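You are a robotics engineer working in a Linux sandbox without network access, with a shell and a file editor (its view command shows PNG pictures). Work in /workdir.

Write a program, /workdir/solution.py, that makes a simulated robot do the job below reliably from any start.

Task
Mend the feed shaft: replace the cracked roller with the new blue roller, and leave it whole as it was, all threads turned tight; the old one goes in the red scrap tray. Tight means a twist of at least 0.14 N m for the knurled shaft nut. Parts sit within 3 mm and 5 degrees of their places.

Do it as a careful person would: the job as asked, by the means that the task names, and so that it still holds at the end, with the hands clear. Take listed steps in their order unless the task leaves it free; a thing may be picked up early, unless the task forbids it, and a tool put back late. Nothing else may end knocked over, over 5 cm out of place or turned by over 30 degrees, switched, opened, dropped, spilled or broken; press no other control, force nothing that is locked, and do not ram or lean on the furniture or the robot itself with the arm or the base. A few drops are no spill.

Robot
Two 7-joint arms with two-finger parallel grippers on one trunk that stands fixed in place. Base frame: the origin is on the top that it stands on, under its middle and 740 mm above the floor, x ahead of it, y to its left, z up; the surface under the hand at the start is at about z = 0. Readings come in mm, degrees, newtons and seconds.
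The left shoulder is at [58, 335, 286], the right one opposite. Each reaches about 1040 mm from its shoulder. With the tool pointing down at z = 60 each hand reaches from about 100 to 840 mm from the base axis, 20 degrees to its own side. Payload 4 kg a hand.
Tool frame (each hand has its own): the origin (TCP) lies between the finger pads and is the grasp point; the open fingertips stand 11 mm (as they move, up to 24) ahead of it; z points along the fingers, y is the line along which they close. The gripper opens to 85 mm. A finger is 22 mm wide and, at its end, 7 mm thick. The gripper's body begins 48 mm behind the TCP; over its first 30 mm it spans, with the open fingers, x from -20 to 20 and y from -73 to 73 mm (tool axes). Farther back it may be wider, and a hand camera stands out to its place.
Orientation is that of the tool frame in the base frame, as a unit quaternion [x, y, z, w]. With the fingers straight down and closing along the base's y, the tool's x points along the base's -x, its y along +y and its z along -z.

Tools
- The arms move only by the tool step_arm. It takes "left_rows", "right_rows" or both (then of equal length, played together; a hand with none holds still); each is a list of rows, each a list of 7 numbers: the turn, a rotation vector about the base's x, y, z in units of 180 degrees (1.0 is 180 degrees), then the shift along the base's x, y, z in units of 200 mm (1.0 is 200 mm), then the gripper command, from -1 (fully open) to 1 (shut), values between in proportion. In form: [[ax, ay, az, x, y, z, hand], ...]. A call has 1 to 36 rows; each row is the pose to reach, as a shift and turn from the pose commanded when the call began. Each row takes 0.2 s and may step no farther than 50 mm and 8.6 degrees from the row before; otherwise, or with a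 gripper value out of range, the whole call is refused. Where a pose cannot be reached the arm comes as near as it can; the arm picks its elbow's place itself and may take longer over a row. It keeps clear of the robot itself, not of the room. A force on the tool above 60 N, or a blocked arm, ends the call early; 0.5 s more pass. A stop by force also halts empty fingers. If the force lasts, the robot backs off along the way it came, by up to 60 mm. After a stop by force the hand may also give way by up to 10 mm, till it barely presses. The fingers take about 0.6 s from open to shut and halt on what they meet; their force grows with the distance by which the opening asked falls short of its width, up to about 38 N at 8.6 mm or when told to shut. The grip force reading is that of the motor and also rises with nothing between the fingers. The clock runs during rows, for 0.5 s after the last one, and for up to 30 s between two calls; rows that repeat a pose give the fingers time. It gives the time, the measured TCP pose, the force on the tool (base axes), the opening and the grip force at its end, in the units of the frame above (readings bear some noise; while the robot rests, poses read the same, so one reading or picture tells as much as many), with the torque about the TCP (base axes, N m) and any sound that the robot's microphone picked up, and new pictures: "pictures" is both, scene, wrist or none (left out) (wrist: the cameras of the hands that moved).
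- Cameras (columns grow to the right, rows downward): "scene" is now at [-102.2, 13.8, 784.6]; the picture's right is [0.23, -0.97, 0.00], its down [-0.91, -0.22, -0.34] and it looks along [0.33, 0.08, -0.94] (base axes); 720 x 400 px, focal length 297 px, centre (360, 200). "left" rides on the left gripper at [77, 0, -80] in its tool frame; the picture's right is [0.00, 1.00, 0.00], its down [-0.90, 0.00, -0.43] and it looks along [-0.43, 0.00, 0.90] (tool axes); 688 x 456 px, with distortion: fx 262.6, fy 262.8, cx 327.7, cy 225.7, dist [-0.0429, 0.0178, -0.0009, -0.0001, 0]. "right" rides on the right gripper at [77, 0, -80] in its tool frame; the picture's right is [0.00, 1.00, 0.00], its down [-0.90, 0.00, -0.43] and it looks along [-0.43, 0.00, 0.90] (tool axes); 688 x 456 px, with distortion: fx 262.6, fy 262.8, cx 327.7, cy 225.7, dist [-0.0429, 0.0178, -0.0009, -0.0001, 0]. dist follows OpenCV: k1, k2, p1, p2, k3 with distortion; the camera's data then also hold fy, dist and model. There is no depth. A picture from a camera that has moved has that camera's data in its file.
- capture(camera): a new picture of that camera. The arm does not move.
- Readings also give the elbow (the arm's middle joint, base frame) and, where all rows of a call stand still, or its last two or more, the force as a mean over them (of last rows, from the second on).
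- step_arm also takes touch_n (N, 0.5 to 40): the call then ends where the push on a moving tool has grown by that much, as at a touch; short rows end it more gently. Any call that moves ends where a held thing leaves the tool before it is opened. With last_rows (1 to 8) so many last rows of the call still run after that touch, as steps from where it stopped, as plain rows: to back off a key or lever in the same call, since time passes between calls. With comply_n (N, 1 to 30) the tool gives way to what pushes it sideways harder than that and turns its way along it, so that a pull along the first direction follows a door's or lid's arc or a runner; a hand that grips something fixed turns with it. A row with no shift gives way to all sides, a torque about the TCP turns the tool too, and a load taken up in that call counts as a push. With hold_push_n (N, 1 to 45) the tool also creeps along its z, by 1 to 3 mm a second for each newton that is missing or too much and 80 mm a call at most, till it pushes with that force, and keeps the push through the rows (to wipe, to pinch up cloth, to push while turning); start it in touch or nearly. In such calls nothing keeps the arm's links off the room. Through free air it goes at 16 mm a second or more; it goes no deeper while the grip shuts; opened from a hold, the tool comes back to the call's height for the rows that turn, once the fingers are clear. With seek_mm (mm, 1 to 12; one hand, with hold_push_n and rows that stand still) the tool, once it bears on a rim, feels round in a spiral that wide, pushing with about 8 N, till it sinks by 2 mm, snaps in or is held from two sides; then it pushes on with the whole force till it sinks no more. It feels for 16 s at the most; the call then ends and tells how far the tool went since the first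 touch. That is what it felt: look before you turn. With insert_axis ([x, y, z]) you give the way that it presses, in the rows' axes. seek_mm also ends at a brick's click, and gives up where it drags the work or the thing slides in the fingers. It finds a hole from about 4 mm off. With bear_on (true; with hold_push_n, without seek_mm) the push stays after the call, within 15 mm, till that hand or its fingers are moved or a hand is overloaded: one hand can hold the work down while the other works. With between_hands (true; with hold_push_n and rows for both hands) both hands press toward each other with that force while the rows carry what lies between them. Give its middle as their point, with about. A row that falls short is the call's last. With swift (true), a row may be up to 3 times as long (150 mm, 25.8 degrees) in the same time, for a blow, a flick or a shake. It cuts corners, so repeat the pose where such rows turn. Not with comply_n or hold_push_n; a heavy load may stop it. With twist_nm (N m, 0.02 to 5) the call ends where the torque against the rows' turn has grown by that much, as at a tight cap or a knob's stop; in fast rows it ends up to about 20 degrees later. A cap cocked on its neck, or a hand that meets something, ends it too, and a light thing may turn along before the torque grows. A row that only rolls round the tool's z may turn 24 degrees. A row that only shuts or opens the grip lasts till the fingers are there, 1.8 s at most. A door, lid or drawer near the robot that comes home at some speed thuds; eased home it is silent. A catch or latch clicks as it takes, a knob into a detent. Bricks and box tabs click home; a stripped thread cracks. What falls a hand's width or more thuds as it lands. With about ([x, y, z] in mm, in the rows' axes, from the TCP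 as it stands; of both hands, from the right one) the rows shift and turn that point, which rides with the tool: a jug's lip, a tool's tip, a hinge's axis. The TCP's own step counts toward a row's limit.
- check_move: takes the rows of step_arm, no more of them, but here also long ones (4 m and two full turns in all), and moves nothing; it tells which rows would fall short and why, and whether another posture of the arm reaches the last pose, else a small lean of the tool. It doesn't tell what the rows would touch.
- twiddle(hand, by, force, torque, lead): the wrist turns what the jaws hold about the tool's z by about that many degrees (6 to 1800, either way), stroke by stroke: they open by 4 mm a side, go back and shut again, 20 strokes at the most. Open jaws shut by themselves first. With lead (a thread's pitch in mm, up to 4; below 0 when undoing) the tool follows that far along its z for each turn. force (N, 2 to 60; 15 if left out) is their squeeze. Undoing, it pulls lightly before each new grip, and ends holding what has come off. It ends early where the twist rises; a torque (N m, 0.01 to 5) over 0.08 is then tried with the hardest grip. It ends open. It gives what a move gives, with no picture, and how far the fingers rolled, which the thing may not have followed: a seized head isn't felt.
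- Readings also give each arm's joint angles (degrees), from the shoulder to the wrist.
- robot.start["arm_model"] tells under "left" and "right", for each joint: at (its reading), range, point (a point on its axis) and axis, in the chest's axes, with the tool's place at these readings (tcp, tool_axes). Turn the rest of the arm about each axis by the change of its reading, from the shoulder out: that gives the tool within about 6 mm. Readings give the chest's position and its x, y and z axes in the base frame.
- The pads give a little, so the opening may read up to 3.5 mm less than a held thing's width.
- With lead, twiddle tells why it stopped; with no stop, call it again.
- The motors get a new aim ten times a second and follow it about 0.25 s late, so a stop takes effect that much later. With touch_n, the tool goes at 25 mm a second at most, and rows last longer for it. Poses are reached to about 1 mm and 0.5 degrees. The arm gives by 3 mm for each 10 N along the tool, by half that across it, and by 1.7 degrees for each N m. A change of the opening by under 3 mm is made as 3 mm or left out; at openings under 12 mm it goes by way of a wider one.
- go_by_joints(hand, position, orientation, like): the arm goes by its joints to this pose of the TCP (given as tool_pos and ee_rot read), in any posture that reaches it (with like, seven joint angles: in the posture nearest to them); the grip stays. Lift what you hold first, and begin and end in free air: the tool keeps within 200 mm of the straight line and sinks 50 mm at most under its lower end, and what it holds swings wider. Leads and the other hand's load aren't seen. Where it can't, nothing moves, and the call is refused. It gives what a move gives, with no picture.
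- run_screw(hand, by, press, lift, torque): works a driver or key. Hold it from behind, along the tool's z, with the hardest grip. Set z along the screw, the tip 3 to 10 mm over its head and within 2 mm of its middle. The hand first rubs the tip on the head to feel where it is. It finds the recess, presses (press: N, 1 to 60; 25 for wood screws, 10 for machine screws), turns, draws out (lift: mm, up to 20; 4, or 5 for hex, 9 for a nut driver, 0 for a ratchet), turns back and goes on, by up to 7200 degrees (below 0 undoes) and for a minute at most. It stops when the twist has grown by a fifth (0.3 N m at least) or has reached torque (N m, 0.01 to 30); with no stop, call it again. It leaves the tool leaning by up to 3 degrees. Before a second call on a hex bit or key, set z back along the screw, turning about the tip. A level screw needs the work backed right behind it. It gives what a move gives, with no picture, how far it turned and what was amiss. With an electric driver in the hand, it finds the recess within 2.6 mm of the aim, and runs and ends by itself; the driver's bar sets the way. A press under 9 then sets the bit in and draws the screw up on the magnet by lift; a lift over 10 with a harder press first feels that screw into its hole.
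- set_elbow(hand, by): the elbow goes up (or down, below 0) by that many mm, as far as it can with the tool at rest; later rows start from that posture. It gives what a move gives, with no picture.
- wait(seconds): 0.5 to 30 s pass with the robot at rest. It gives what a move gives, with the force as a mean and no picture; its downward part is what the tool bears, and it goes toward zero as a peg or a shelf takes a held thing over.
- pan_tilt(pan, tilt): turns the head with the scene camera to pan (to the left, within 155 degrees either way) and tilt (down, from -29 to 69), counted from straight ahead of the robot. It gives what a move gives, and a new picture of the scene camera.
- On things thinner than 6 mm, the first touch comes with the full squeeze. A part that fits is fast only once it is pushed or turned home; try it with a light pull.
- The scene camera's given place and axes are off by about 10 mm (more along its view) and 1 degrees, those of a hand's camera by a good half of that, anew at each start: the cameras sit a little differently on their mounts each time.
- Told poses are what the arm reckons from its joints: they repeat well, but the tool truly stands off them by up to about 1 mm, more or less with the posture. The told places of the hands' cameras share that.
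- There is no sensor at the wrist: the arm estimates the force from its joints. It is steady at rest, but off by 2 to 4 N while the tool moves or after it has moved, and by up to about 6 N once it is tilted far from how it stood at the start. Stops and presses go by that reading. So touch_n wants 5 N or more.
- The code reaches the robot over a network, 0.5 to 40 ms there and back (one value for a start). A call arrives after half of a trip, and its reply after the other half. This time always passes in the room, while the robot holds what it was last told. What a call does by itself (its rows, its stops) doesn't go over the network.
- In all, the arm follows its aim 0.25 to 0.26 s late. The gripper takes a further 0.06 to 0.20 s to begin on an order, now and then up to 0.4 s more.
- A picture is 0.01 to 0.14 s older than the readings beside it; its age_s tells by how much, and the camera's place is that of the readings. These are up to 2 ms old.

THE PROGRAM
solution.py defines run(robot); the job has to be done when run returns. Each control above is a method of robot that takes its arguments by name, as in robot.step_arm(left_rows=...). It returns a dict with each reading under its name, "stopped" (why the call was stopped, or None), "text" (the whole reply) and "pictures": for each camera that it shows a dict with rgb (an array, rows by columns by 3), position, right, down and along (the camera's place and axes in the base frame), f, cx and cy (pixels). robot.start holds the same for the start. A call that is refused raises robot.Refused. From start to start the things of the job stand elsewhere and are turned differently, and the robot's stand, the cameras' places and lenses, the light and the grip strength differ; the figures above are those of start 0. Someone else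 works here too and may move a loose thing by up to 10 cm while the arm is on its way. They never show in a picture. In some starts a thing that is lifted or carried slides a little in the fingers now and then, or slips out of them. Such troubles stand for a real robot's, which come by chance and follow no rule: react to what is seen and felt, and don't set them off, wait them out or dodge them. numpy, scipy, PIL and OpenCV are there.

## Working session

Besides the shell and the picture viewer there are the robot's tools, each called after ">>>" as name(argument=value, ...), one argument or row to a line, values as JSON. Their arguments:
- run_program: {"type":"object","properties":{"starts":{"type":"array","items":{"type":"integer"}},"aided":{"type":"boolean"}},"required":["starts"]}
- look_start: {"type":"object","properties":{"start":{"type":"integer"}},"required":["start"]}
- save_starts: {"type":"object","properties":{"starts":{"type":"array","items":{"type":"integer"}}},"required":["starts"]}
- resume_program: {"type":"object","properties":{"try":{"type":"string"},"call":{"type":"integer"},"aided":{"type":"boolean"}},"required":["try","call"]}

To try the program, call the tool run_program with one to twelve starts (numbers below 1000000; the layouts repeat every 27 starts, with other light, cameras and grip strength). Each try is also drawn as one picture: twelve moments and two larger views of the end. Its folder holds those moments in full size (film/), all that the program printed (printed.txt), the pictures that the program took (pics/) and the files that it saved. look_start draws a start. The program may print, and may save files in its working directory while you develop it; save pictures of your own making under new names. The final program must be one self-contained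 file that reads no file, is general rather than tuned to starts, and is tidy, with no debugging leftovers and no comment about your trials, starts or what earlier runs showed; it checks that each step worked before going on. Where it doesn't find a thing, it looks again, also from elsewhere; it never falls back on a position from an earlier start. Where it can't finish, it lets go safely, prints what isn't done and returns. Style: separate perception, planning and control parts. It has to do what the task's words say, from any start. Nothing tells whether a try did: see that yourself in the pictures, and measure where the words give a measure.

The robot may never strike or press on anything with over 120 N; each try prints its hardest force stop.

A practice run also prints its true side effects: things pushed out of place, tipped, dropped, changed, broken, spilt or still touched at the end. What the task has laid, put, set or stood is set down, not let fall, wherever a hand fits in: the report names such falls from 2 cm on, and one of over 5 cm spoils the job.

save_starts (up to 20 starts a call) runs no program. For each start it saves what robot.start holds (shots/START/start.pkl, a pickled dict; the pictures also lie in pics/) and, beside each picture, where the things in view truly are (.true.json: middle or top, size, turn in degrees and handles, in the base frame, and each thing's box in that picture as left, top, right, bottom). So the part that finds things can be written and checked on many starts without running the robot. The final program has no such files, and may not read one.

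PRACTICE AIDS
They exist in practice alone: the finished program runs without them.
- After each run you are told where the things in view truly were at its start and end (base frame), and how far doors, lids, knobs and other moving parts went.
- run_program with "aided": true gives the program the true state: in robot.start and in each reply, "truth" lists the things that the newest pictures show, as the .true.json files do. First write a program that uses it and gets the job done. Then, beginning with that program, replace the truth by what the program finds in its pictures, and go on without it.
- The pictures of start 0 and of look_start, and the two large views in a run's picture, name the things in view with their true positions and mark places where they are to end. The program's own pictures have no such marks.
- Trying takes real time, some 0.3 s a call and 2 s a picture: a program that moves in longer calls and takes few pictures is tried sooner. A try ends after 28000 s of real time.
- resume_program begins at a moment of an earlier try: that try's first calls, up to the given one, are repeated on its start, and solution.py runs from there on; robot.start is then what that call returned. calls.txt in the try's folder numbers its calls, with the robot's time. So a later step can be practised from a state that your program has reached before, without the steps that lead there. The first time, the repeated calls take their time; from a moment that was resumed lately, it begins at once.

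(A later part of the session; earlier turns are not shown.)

View /workdir/pics/m.png

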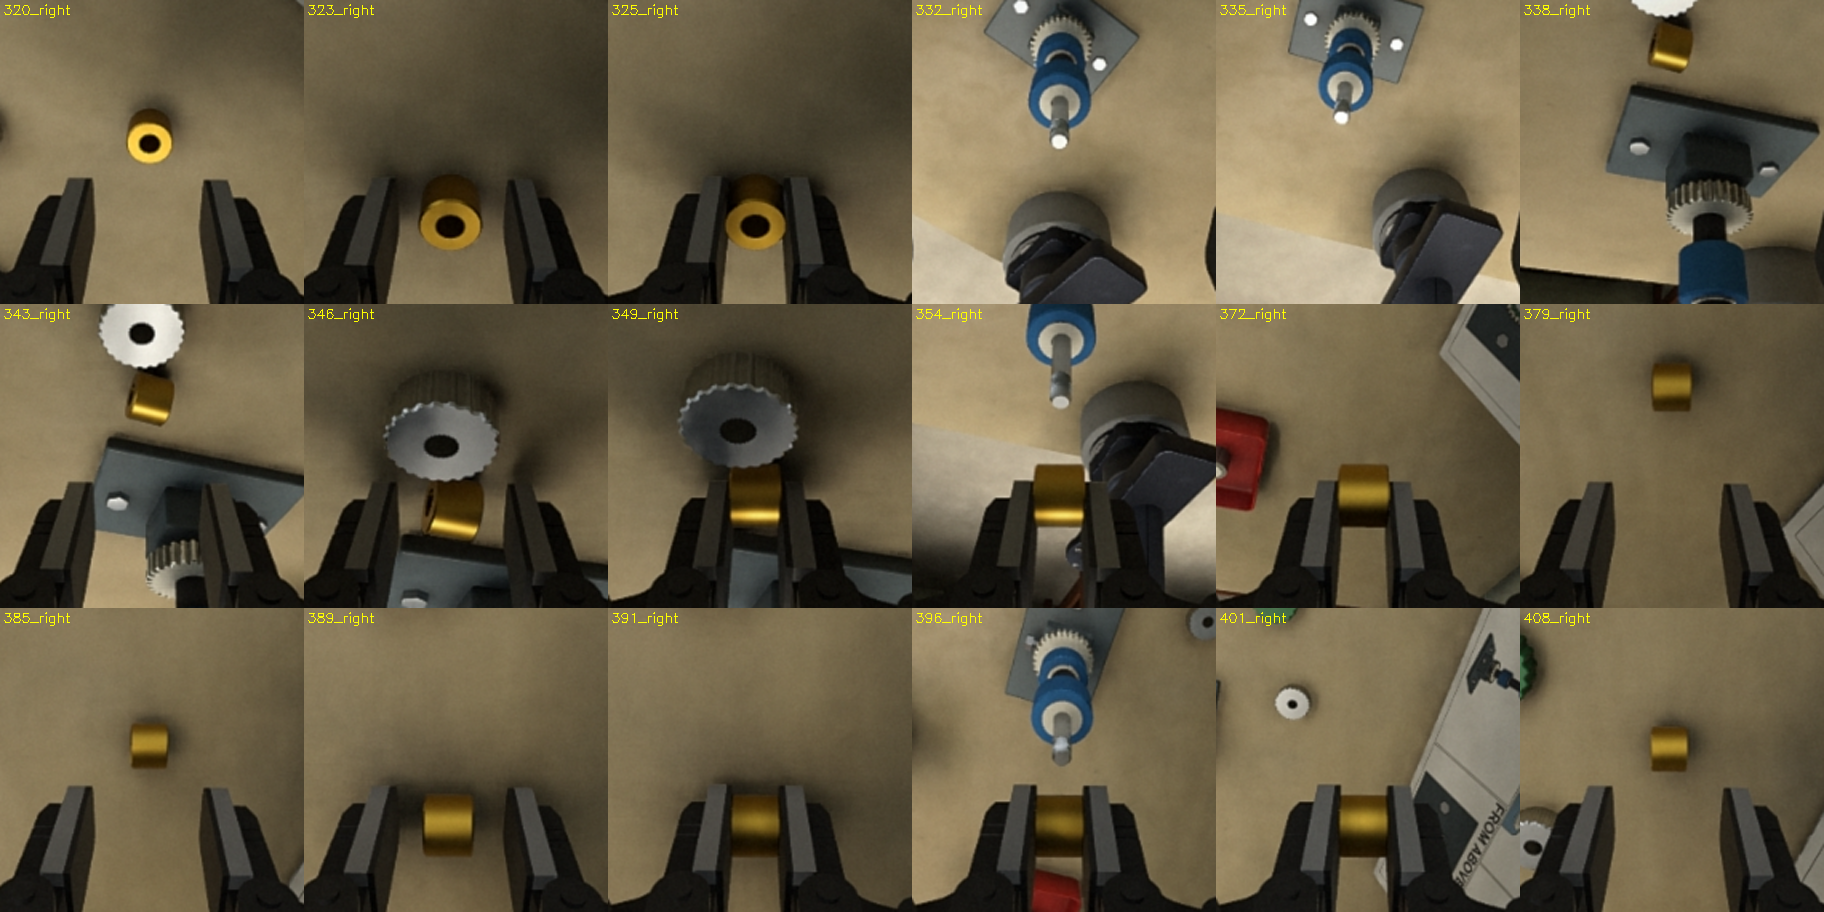

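```bash
cd /workdir && wc -l src/*.py && cat src/a_model.py src/b_perception.py
```

```text
  395 src/a_model.py
  492 src/b_perception.py
  327 src/c_planning.py
  196 src/d_control.py
  580 src/e_job.py
 1990 total
"""Mend the feed shaft: swap the cracked roller for the spare blue one.

The nut is unscrewed, the parts above the cracked roller are stood on the table, the cracked
roller is set in the scrap tray, and the shaft is built up again with the spare in its place.

The file has five parts: model, perception, planning, control and the job itself.
Lengths are in mm and angles in degrees, in the base frame.

A pose of a hand is an array (x, y, z, azimuth, tilt): the place of its grip point, the
direction in which its camera stands out, and how far its wrist leans that way.
"""
from contextlib import contextmanager, suppress
from dataclasses import dataclass, replace
from functools import cached_property
from itertools import combinations, product
from typing import Optional

import cv2
import numpy as np
from scipy.optimize import least_squares
from scipy.spatial.transform import Rotation

# ======================================================================================
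# Model: the things of the job, the robot's shape and reach, and what stands where
# ======================================================================================


@dataclass(frozen=True)
class Part:
    """A ring that sits on the shaft."""
    name: str
    colour: str
    diameter: float
    height: float
    seat: float            # height of its underside when it is in its place
    finger_gap: float      # the fingertips stay this far above its underside
    hub: float = 0.0       # radius of its white hub, if it has one


NUT = Part("shaft nut", "steel", 28, 12, 171, 2.5)
PULLEY = Part("belt pulley", "green", 34, 12, 158, 2.5)
BUSH = Part("brass bush", "brass", 18, 14, 144, 2.5)
ROLLER = Part("upper roller", "blue", 30, 24, 120, 5, hub=9.8)
SPACER = Part("long spacer", "black", 16, 34, 86, 7)
CRACKED = Part("cracked roller", "grey", 30, 24, 62, 4, hub=9.8)
SPARE = Part("new roller", "blue", 30, 24, 62, 4, hub=9.8)
STACK = (CRACKED, SPACER, ROLLER, BUSH, PULLEY, NUT)

BORE = 4.2                                  # radius of every part's bore
SHAFT_TOP = 183.0
SHAFT_SHOULDER = 169.0                      # where the threaded end widens to the plain shaft
THREAD_START = 178.5                        # the nut's underside as it rests on the thread
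PITCH = 1.25
THREAD_TURNS = 6.3
TABLE = np.array([655.0, 355.0])            # half length, half width
PLATE = np.array([50.0, 35.0, 8.0])         # the same, and the height
TRAY = np.array([65.0, 50.0, 30.0])
TRAY_FLOOR = 4.0
LEAFLET = np.array([210.0, 96.5, 265.0])    # with its stand
LEAFLET_LEAN = 142.0                        # how far the card's top stands behind its foot

HANDS = ("left", "right")
GRIP_AHEAD = 16.0                           # from the TCP along the fingers to the grip point
FOREARM_ROLL = 120.0                        # beyond this the wrist is bent the wrong way round
UP = np.array([0.0, 0.0, 1.0])


def wrap(angle):
    return (angle + 180) % 360 - 180


def heading(angle):
    """Level unit vectors in these directions."""
    a = np.radians(angle)
    return np.stack([np.cos(a), np.sin(a), np.zeros_like(a)], -1)


def unit(v):
    return v / np.maximum(np.linalg.norm(v, axis=-1, keepdims=True), 1e-9)


def grid(*axes):
    """Every combination of the axes' values, one to a row."""
    return np.stack(np.meshgrid(*map(np.atleast_1d, axes), indexing="ij"), -1).reshape(-1, len(axes)).astype(float)


def placed(places, points):
    """Points of a thing's own frame, with the thing at each of the places (x, y, yaw)."""
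    p = np.asarray(places, float)[..., None, :]
    return (p * [1, 1, 0] + points[:, :1] * heading(p[..., 2]) + points[:, 1:2] * heading(p[..., 2] + 90)
            + points[:, 2:] * UP)


def local(points, place):
    """Points in the frame of a thing at the place (x, y, yaw)."""
    return (points - [place[0], place[1], 0]) @ np.stack([heading(place[2]), heading(place[2] + 90), UP], -1)


def tool_frames(poses):
    """The TCP and the tool's axes (as columns) at each pose."""
    poses = np.asarray(poses, float)
    out, tilt = heading(poses[..., 3]), np.radians(poses[..., 4:5])
    x = out * np.cos(tilt) - UP * np.sin(tilt)
    z = -out * np.sin(tilt) - UP * np.cos(tilt)
    return poses[..., :3] - GRIP_AHEAD * z, np.stack([x, np.cross(z, x), z], -1)


def pose_of(tcp, axes):
    """The inverse of tool_frames."""
    angles = np.arctan2([axes[0, 1], -axes[2, 0]], [-axes[1, 1], -axes[2, 2]])
    return np.r_[tcp + GRIP_AHEAD * axes[:, 2], np.degrees(angles)]


def fingertip_reach(opening):
    """How far the fingertips stand ahead of the grip point."""
    return np.interp(opening, [0, 28, 34, 42, 60, 85], [24.3, 24, 23.4, 22.4, 19.5, 11]) - GRIP_AHEAD


def fingertip_depth(opening, tilt):
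    """How far the fingertips' lowest corner is under the grip point."""
    return fingertip_reach(opening) * np.cos(np.radians(tilt)) + 11 * abs(np.sin(np.radians(tilt)))


def hand_balls(opening):
    """Balls (x, y, z, radius in the tool frame) that cover the camera and the wrist, and the fingers."""
    tip, half, knuckle = fingertip_reach(opening) + GRIP_AHEAD, opening / 2, 39 + 0.17 * opening
    camera = [(84, 0, -88, 22), (55, 0, -108, 14), (52, 22, -152, 26), (52, -22, -152, 26)]
    wrist = [(0, 0, -70, 21), (-42, 0, -97, 17), (0, 0, -118, 40), (0, 0, -165, 46), (0, 0, -215, 46),
             (0, 0, -262, 46), (0, 0, -310, 56)]
    finger = [(7, half + 3.5, tip - 4, 4.5), (-7, half + 3.5, tip - 4, 4.5), (0, half + 6, tip - 18, 11),
              (0, half + 11, tip - 36, 14), (0, (half + knuckle) / 2 + 5, tip - 58, 19),
              (0, knuckle, -64, 20), (0, 22, -80, 21)]
    fingers = [(x, side * y, z, r) for side in (1, -1) for x, y, z, r in finger]
    return np.array(camera + wrist, float), np.array(fingers)


@dataclass
class Hold:
    """How a part sits in the jaws.

    When the tool has this tilt, the part is upright; or it lies level, with its axis `lying`
    degrees from the hand's azimuth. The middle of its underside is then `out` from the grip
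    point toward the camera's side, and `below` under it. A hold that is not `sure` will do to
    set the part down, but not to meet the shaft.
    """
    part: Part
    tilt: float
    out: float
    below: float
    lying: Optional[float] = None
    sure: bool = True
    play: float = 14.0     # how much wider than the part the jaws open

    @classmethod
    def usual(cls, part, tilt):
        return cls(part, tilt, 0.0, part.finger_gap + fingertip_depth(part.diameter, tilt))

    @classmethod
    def level(cls, part, tilt, lying):
        """A hold on a part that lies on its side: across it if `lying` is 0, by its ends if it is 90, else askew."""
        hold = cls(part, tilt, 0.0, 0.0, lying)
        hold.below = max(2.5 + fingertip_depth(hold.width, tilt), part.diameter / 2)
        if hold.can_right:      # toward the end that will be up, but with the part's middle still between the pads
            cos, sin, _ = heading(abs(tilt))
            most = (fingertip_reach(hold.width) - 2 - (hold.below - part.diameter / 2) * cos) / sin
            hold.out = -np.sign(tilt) * min(cls.usual(part, hold.righted().tilt).below - part.height / 2, most)
        return hold

    @property
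    def width(self):
        return float(np.abs(heading(self.lying or 0)) @ [self.part.diameter, self.part.height, 0])

    def fits(self, width):
        """Whether jaws that have shut at this width hold the part. One that is taken askew may square up in them."""
        least = min(self.part.diameter, self.part.height) if (self.lying or 0) % 90 else self.width
        return least - 5 < width < self.width + 2.5

    @property
    def opening(self):
        """The jaws' opening for coming at the part or letting it go."""
        return self.width + self.play

    @property
    def can_right(self):
        """Whether a quarter turn of the wrist stands the lying part up, with the hand clear of the table."""
        return self.lying == 0 and abs(self.tilt) >= 30

    def righted(self):
        """The same hold after that quarter turn."""
        side, part = np.sign(self.tilt), self.part
        return Hold(part, self.tilt - 90 * side, side * (self.below - part.diameter / 2),
                    part.height / 2 - side * self.out, sure=False)

    def pose(self, xy, z, azimuth):
        """The hand's pose that has the part over xy with its underside at z."""
        x, y, _ = np.r_[xy[:2], 0] - self.out * heading(azimuth)
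        return np.array([x, y, z + self.below, azimuth, self.tilt])

    def base(self, pose):
        """The middle of the part's underside, with the hand at a pose of the hold's tilt."""
        return pose[:3] + self.out * heading(pose[3]) - self.below * UP

    def ball(self, pose):
        """A ball (x, y, z, radius) round the part."""
        *xy, z = self.base(pose)
        return np.r_[Rest(xy, z, self.lying).centre(self.part), np.hypot(self.part.diameter, self.part.height) / 2 + 3]


@dataclass
class Rest:
    """Where a part is: how high its underside, and the direction of its axis if it lies on its side."""
    xy: np.ndarray
    floor: float = 0.0
    lying: Optional[float] = None
    on_shaft: bool = False

    def centre(self, part):
        return np.r_[self.xy, self.floor + (part.height if self.lying is None else part.diameter) / 2]

    def axis(self):
        return UP if self.lying is None else heading(self.lying)


class Linkage:
    """An arm's reach, reckoned with its elbow straight up."""

    def __init__(self, start, hand):
        model, chest = start["arm_model"][hand], np.array(start["chest axes"])
        points = start["chest position"] + np.array(list(model["point"]) + [model["tcp"]]) @ chest
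        self.shoulder = np.r_[points[0, :2], points[1, 2]]
        self.upper, self.fore, self.tool = (np.linalg.norm(points[j] - points[j + 2]) for j in (1, 3, 5))
        self.limits = np.abs(model["range"]).max(1)
        self.limits[4] = FOREARM_ROLL
        self.roll_sign = np.sign(np.subtract(model["point"][6], model["tcp"]) @ model["axis"][6])

    def solve(self, poses):
        """The joint angles, the elbow, the wrist, and the room in degrees to the nearest joint limit."""
        tcp, axes = tool_frames(poses)
        wrist = tcp - self.tool * axes[..., 2]
        x, y, z = np.moveaxis(wrist - self.shoulder, -1, 0)
        radius, swing = np.hypot(x, y), np.degrees(np.arctan2(y, x))
        cosine = (radius ** 2 + z ** 2 - self.upper ** 2 - self.fore ** 2) / (2 * self.upper * self.fore)
        bend = np.arccos(np.clip(cosine, -1, 1))
        lean = np.arctan2(radius, z) - np.arctan2(self.fore * np.sin(bend), self.upper + self.fore * np.cos(bend))
        forearm = tool_frames(np.stack([x, y, z, swing, np.degrees(lean + bend)], -1))[1] * [1, -1, -1]
        m = np.swapaxes(forearm, -1, -2) @ axes
        angles = np.degrees(np.stack([np.radians(swing), lean, 0 * lean, bend, np.arctan2(m[..., 1, 2], m[..., 0, 2]),
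                                      np.arccos(np.clip(m[..., 2, 2], -1, 1)),
                                      np.arctan2(m[..., 2, 1], m[..., 2, 0])], -1))
        elbow = self.shoulder + self.upper * (heading(swing) * np.sin(lean)[..., None] + UP * np.cos(lean)[..., None])
        bends = angles[..., [3, 5]].min(-1) - 20
        room = np.minimum.reduce([(self.limits - np.abs(angles)).min(-1), bends, (radius - 100) / 4])
        return angles, elbow, wrist, room

    def unwound(self, poses, last_joint=0.0):
        """The same poses, their azimuths counted so that the last joint never has to pass its end."""
        poses = np.array(poses, float)
        middle = self.solve(poses)[0][..., 0] + self.roll_sign * last_joint
        poses[..., 3] = middle + wrap(poses[..., 3] - middle)
        return poses


def to_post(points, xy, radius, top):
    """Signed distance to an upright cylinder; the next two do the same for a box and a rod."""
    out = np.hypot(points[..., 0] - xy[0], points[..., 1] - xy[1]) - radius
    above = points[..., 2] - top
    return np.hypot(np.maximum(out, 0), np.maximum(above, 0)) + np.minimum(np.maximum(out, above), 0)


def to_box(points, place, size, bottom=-50.0):
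    p = local(points, place)
    x, y = np.abs(p[..., 0]) - size[0], np.abs(p[..., 1]) - size[1]
    z = np.maximum(p[..., 2] - size[2], bottom - p[..., 2])
    outside = np.sqrt(np.maximum(x, 0) ** 2 + np.maximum(y, 0) ** 2 + np.maximum(z, 0) ** 2)
    return outside + np.minimum(np.maximum(np.maximum(x, y), z), 0)


def to_rod(points, a, b, radius):
    a, along = np.asarray(a, float), np.subtract(b, a)
    share = np.clip((points - a) @ along / (along @ along), 0, 1)
    return np.linalg.norm(points - a - share[..., None] * along, axis=-1) - radius


class World:
    """What stands where, as far as it is known. Places are (x, y, yaw)."""

    def __init__(self, linkages):
        self.linkages = linkages
        self.table = self.shaft = self.tray = self.leaflet = None
        self.rests = {}         # part: Rest, unless it is held or lost
        self.last_seen = {}     # part: xy, where to begin looking for it
        self.arms = {}          # hand: (elbow, TCP, tool axes)

    def on_shaft(self, height):
        return Rest(self.shaft[:2], height, on_shaft=True)

    def is_next_on_shaft(self, part):
        """Whether the shaft is built up just to this part's seat."""
        tops = [known.seat + known.height for known, rest in self.rests.items() if rest.on_shaft]
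        return abs(max(tops, default=SPARE.seat) - part.seat) < 2

    def beneath(self, part):
        """The two largest parts close under this one on the shaft, which help to make it out."""
        rest = self.rests[part]
        lower = [known for known, at in self.rests.items() if at.on_shaft and 0 < rest.floor - at.floor < 60]
        return sorted(lower, key=lambda known: -known.diameter)[:2] if rest.on_shaft else []

    def may_lean(self, part, rest):
        """Whether a part at this rest is so close to another thing that it may be propped on it."""
        return self.distance(np.r_[rest.xy, rest.floor + 4], (part, *HANDS)) < part.diameter / 2

    def shift(self, by):
        """Move all that is known by this much in x and y."""
        for place in (self.table, self.shaft, self.tray, self.leaflet):
            place[:2] += by
        for rest in self.rests.values():
            rest.xy = self.shaft[:2] if rest.on_shaft else rest.xy + by
        self.last_seen = {part: xy + by for part, xy in self.last_seen.items()}

    def distance(self, points, skip=()):
        """Signed distance to the nearest thing, leaving out the parts, hands or names in `skip`."""
        found = [self._to_mast(points), self._to_leaflet(points), self._to_wall(points)]
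        if "tray" not in skip:
            inside = to_box(points, self.tray, [TRAY[0] - 3, TRAY[1] - 3, 500], TRAY_FLOOR - 20)
< truncated lines 332-607 >
...ws("table", inner)).mean(-1)


def best_place(score, spots, yaws, spans, steps):
    """The best of the spots at any of the yaws, refined, and its score."""
    trials = np.array([(*spot[:2], yaw) for spot in spots for yaw in yaws]).reshape(-1, 3)
    if len(trials) == 0:
        return None, 0.0
    return maximise(score, trials[in_batches(score, trials).argmax()], spans, steps)


def find_tray(view, world):
    spots = world.table_points(10, 30)
    spots = spots[view.shows("red", spots + 20 * UP) > 0.3]
    return best_place(lambda p: score_tray(view, p), spots, range(0, 180, 10), (9, 9, 9), (3, 3, 3))


def survey(views, world):
    """Fill in the table from all the wide views, and the things on it from the first. Tells whether they were found."""
    view, table = views[0], (250, 0, 0)
    for margin, spans, steps in ((40, (300, 420, 90), (50, 60, 6)), (20, (80, 80, 12), (16, 16, 2))):
        table = maximise(lambda p: sum(score_table(v, p, margin) for v in views), table, spans, steps, 2)[0]
    world.table = table
    shaft, shaft_fit = best_place(lambda p: score_shaft(view, p[:, :2]), world.table_points(6, 30), [0],
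                                  (6, 6, 0), (2, 2, 1))
    tray, tray_fit = find_tray(view, world)
    spots = world.table_points(16, 50)
    leaflet, leaflet_fit = best_place(lambda p: score_leaflet(view, p, 16),
                                      spots[view.shows("card", spots + LEAFLET[2] / 2 * UP) > 0.3],
                                      range(-180, 180, 6), (12, 12, 6), (6, 6, 2))
    if shaft_fit < 0.25 or min(tray_fit, leaflet_fit) < 0.4:
        return False
    world.shaft = maximise(lambda p: score_plate(view, p), shaft, (6, 6, 90), (3, 3, 6))[0]
    world.tray = tray
    world.leaflet = maximise(lambda p: score_leaflet(view, p, 6), leaflet, (16, 16, 4), (4, 4, 1))[0]
    world.table[2] += 180 * (abs(wrap(leaflet[2] - world.table[2])) > 90)
    world.rests = {part: world.on_shaft(part.seat) for part in STACK}
    return True


def glimpse_spare(view, world):
    """The xy of a lone bluish speck of a roller's size in a wide view; None if there is none."""
    spots = world.table_points(5, 30) + SPARE.height / 2 * UP
    speck = view.sample(ramp(view.tones[1], 0.1, 0.3), spots[:, None] + circle(9, 0, count=8)).mean(-1)
    scores = speck * view.shows("table", spots[:, None] + circle(30, 0)).mean(-1)
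    order = np.flatnonzero(scores > 0.6)
    order = order[world.in_sight(view.camera.position, spots[order] + 10 * UP, HANDS)]
    return spots[order[scores[order].argmax()], :2] if len(order) else None


def refine_survey(views, world):
    """Correct the plate's turn and the places of the tray and the spare from the views of a hand's camera."""
    world.shaft[2] = maximise(lambda p: sum(score_plate(v, p) for v in views), world.shaft, (0, 0, 12), (1, 1, 3))[0][2]
    fits = [maximise(lambda p: score_tray(view, p), world.tray, (18, 18, 6), (3, 3, 2), 2) for view in views]
    tray, fit = max(fits, key=lambda found: found[1])
    if fit > 0.7:
        world.tray = tray
    for view in sorted(views, key=lambda view: view.camera.position[2]):
        rest = find_part(view, world, SPARE)
        if rest and rest.lying is None:
            world.rests[SPARE] = rest
            break


def part_points(view, centres, axes, points):
    """A part's own points at each centre: x faces the camera, and z leaves the end that the camera sees."""
    toward = view.camera.position - centres
    up = axes * np.where((toward * axes).sum(-1, keepdims=True) < 0, -1, 1)
    front = unit(toward - up * (toward * up).sum(-1, keepdims=True))
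    return centres[:, None] + points @ np.stack([front, np.cross(up, front), up], -2)


def score_colours(view, part, centres, axes=UP):
    """How well the part's colour fills its shape at each centre, and stops at its outline and its bore."""
    radius, half = part.diameter / 2, part.height / 2
    margin = view.blur_at(centres)

    def sample(points, shade=False):
        points = part_points(view, centres, axes, points)
        free, shown = view.sample(view.free, points), view.shows(part.colour, points)
        return free * (np.maximum(shown, view.shows("dark", points)) if shade else shown), free

    def share(points, shade=False):
        shown, free = sample(points, shade)
        return shown.sum(-1) / np.maximum(free.sum(-1), 0.6 * len(points))

    face = circle((max(part.hub, BORE) + radius) / 2, half, count=12)
    side = np.vstack([circle(radius, z * half, -55, 55, 5) for z in (-0.6, 0, 0.6)])
    if part.colour == "steel" and np.all(axes == UP):       # its side only mirrors the table
        side = face
    body = 0.7 * np.maximum(share(face), share(side)) + 0.3 * share(np.vstack([face, side]), shade=True)
    ends = np.minimum(*(sample(circle(radius + margin, z * (half + margin / 2), count=16))[0] for z in (1, -1)))
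    flanks = sample(grid(0, [-radius - margin, radius + margin], np.array([-0.6, 0, 0.6]) * half))[0]
    bore = share(circle(BORE / 3, half, count=4)) if part.hub else 0
    return body - np.c_[ends, flanks].mean(-1) - 0.4 * bore


def score_edges(view, part, centres, axes=UP):
    """How strong the edges of the part's bore, hub, rim, foot and flanks are at each centre."""
    radius, half = part.diameter / 2 - 0.5, part.height / 2

    def strength(points, tangents):
        at, ahead = (part_points(view, centres, axes, p) for p in (points, points + tangents))
        return (view.edge(at, ahead - at) * view.sample(view.free, at)).mean(-1)

    def ring(r, z, *arc):
        points = circle(r, z, *arc)
        return strength(points, np.cross(UP, points) / r)

    found = [ring(BORE, half), ring(radius, half), ring(radius, -half, -70, 70, 9) / 2,
             strength(grid(0, [-radius, radius], np.linspace(-0.7, 0.7, 4) * half), UP) / 2]
    return sum(found) + (ring(part.hub, half) if part.hub else 0)


def fit_part(view, part, centre, span, axis=UP, beneath=()):
    """The part's centre within `span` of a guess, and how well its colours fit. Parts beneath it help to place it."""
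    def at(xy, z):
        return np.c_[xy, np.full(len(xy), z)]

    def colours(xy):
        return score_colours(view, part, at(xy, centre[2]), axis)

    def edges(xy):
        return score_edges(view, part, at(xy, centre[2]), axis)

    def rough(xy):
        lower = [score_colours(view, known, at(xy, known.seat + known.height / 2)) for known in beneath]
        return (2 + len(beneath) / 2) * np.mean([colours(xy), *lower], 0) + edges(xy)

    xy = maximise(rough, centre[:2], (span, span), (1.2, 1.2), 1)[0]
    reach = 3 if beneath else 2
    xy = maximise(lambda p: 0.3 * colours(p) + edges(p), xy, (reach, reach), (0.5, 0.5))[0]
    return np.r_[xy, centre[2]], colours(xy[None])[0]


def score_outline(view, part, centres, axes, floor):
    """Along how much of its outline the part stands out from its floor, or from the tray or plate beside it."""
    def rim(out):
        radius, half = part.diameter / 2 + out, part.height / 2 + out
        points = np.vstack([circle(radius, half, 100, 260, 9), circle(radius, -half, -80, 80, 9),
                            grid(0, [-radius, radius], np.array([-0.7, 0, 0.7]) * half)])
        return part_points(view, centres, axes, points)

    outer, inner = (rim(side * view.blur_at(centres)) for side in (1, -1))
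    steps = [view.shows(name, outer) * (1 - view.shows(name, inner)) for name in GROUNDS.values()]
    return (np.max(steps, 0) * (1 - view.shows(GROUNDS[floor], inner))).mean(-1)


def likely_spots(view, world, part, near):
    """Open spots in the picture, within a move's length of `near` if given, that have some of the part's colour."""
    spots = world.table_points(4, -20)
    if near is not None:
        spots = spots[np.linalg.norm(spots[:, :2] - near, axis=-1) < 140]
    spots = spots[np.linalg.norm(spots - view.camera.position, axis=-1) < 1.2 * SIGHT]
    spots = spots[view.over_fingers(spots, 10) & view.over_fingers(spots + part.height * UP, 10)]
    spots = spots + world.floor(spots)[:, None] * UP
    glimpse = view.shows(part.colour, spots[:, None] + circle(part.diameter / 3, part.height * 0.8, count=6))
    spots = spots[(glimpse.sum(-1) > 1) & (world.distance(spots + 12 * UP, (part, "plate", *HANDS)) > 3)]
    return spots[world.in_sight(view.camera.position, spots + 10 * UP, (part, *HANDS))]


def find_part(view, world, part, near=None):
    """Where the part stands or lies, near a place or anywhere in the picture; None if it does not show."""
    spots, guesses = likely_spots(view, world, part, near), []
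    for floor in np.unique(spots[:, 2]):
        for lying in [None, *range(0, 180, 15)]:
            rest = Rest(np.zeros(2), floor, lying)
            centres = spots[spots[:, 2] == floor] * [1, 1, 0] + rest.centre(part)
            scores = in_batches(lambda c: score_colours(view, part, c, rest.axis())
                                + score_outline(view, part, c, rest.axis(), floor), centres)
            guesses.append((scores.max() + 0.3 * (lying is None), replace(rest, xy=centres[scores.argmax(), :2])))
    best, best_score = None, 0.0
    for _, guess in sorted(guesses, key=lambda pair: -pair[0])[:4]:
        rest, fit = refit(view, part, guess, 4)
        centre = rest.centre(part)[None]
        outline = score_outline(view, part, centre, rest.axis(), rest.floor)[0]
        edges = score_edges(view, part, centre, rest.axis())[0]
        if (fit > GOOD_FIT and outline + 0.2 * edges > 0.7 and fit + outline + edges > best_score
                and not is_known_thing(view, world, part, rest)):
            best, best_score = rest, fit + outline + edges
    return best


def is_known_thing(view, world, part, rest):
    """Whether what looks like the part at this rest is, for a good share, a thing that is known to show there."""
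    eye = view.camera.position
    points = np.vstack([circle(part.diameter / 3, z * part.height / 3, count=6) for z in (-1, 1)])
    rays = part_points(view, rest.centre(part)[None], rest.axis(), points)[0] - eye
    on_floor = eye + rays * (rest.floor - eye[2]) / rays[:, 2:]
    ground = {TRAY_FLOOR: "tray", PLATE[2]: "plate"}.get(rest.floor)
    return world.in_sight(eye, on_floor, (part, ground, *HANDS)).mean() < 0.7


def refit(view, part, rest, span):
    """The part's rest as this picture shows it, within `span` of the given one, and how well it fits."""
    centre, fit = fit_part(view, part, rest.centre(part), span, rest.axis())
    lying = rest.lying
    if lying is not None:
        def score(trials):
            centres, axes = np.c_[trials[:, :2], np.full(len(trials), centre[2])], heading(trials[:, 2])
            return score_colours(view, part, centres, axes) + score_edges(view, part, centres, axes)

        *xy, lying = maximise(score, (*centre[:2], lying), (1.5, 1.5, 9), (0.75, 0.75, 3), 2)[0]
        centre = np.array(xy)
    return Rest(centre[:2], rest.floor, lying, rest.on_shaft), fit


def is_bare(view, points):
    """Whether the picture shows nothing but the table at these points, leaving out hidden ones."""
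    free = view.sample(view.free, points)
    return ((1 - view.shows("table", points)) * free).sum() <= 0.06 * len(points)


def fit_mount(views, world, part):
    """How a hand's camera sits off its told place, from several views of a part; and the part's xy.

    Each view is fitted by itself. The error of the mount is what brings them to agree; if no
    likely error does, even with a stray view left out, the answer is None.
    """
    told, rest = [view.camera for view in views], world.rests[part]
    centre, values = rest.centre(part), np.zeros(9)

    def misfit(v, sightings):
        pixels = [camera.remounted(v[:6]).project(centre + v[6:]) - seen for camera, seen in sightings]
        return np.r_[np.ravel(pixels) / 0.7, v[:6] / MOUNT_SPREAD, v[8] / 0.7]

    for span, fewest in ((16, 3), (3, 4)):
        sightings = []
        for view, camera in zip(views, told):
            view.camera = camera.remounted(values[:6])
            found, fit = fit_part(view, part, centre + values[6:], span, rest.axis(), world.beneath(part))
            if fit > POOR_FIT / 2:
                sightings.append((camera, view.camera.project(found)))
        fits = [(least_squares(misfit, values, args=(chosen,)), len(views) - count)
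                for count in range(fewest, len(sightings) + 1) for chosen in combinations(sightings, count)]
        cost, values = min(((fit.cost + 8 * strays, fit.x) for fit, strays in fits),
                           key=lambda pair: pair[0], default=(np.inf, None))
        if cost > 20:
            return None
    for view, camera in zip(views, told):
        view.camera = camera.remounted(values[:6])
    return values[:6], centre[:2] + values[6:8]


def find_shaft_top(view, world):
    """The xy of the nut over the pulley, within 50 mm of where the survey has it; None if they do not show."""
    centre, fit = fit_part(view, NUT, world.rests[NUT].centre(NUT), 50, beneath=world.beneath(NUT))
    return centre[:2] if fit > POOR_FIT else None


def find_on_shaft(view, world, part):
    """The height of the part's underside, if it shows in its seat or caught near the shaft's end; else None."""
    def score(height):
        centre, fit = fit_part(view, part, world.on_shaft(height).centre(part), 1)
        return (fit + score_edges(view, part, centre[None])[0]) * (fit > 0.2)

    best, height = max((score(z), z) for z in (part.seat, THREAD_START if part is NUT else SHAFT_SHOULDER))
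    return height if best > 1.35 else None


def fit_held(view, hold, pose):
    """How far from where it should be the held part shows, across the camera's line of sight."""
    centre = hold.base(pose) + hold.part.height / 2 * UP
    across = unit(np.cross(heading(pose[3] + 90), centre - view.camera.position))

    def score(offsets):
        centres = centre + offsets * across
        return score_edges(view, hold.part, centres) + score_colours(view, hold.part, centres) / 2

    return maximise(score, [0], [10], [0.4], 2)[0][0]


def in_view(view, world, points, skip=()):
    """Whether the points are in the picture, near enough, and hidden by no finger or known thing."""
    return (view.over_fingers(points, 15) & (np.linalg.norm(points - view.camera.position, axis=-1) < SIGHT)
            & world.in_sight(view.camera.position, points, (*HANDS, *skip)))


def has_gone(view, world, part):
    """Whether the view shows bare table where a part should be."""
    points = world.rests[part].centre(part) + circle(part.diameter / 4, part.height / 4, count=12)
    return in_view(view, world, points, (part, "tray")).all() and view.shows("table", points).mean() > 0.5


def tray_has_moved(view, world):
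    """Whether the view shows bare table where some of the tray should be."""
    points = placed(world.tray, outline(TRAY, -9, TRAY[2] - 4))
    return (view.shows("table", points) * in_view(view, world, points, ("tray",))).mean() > 0.15
```

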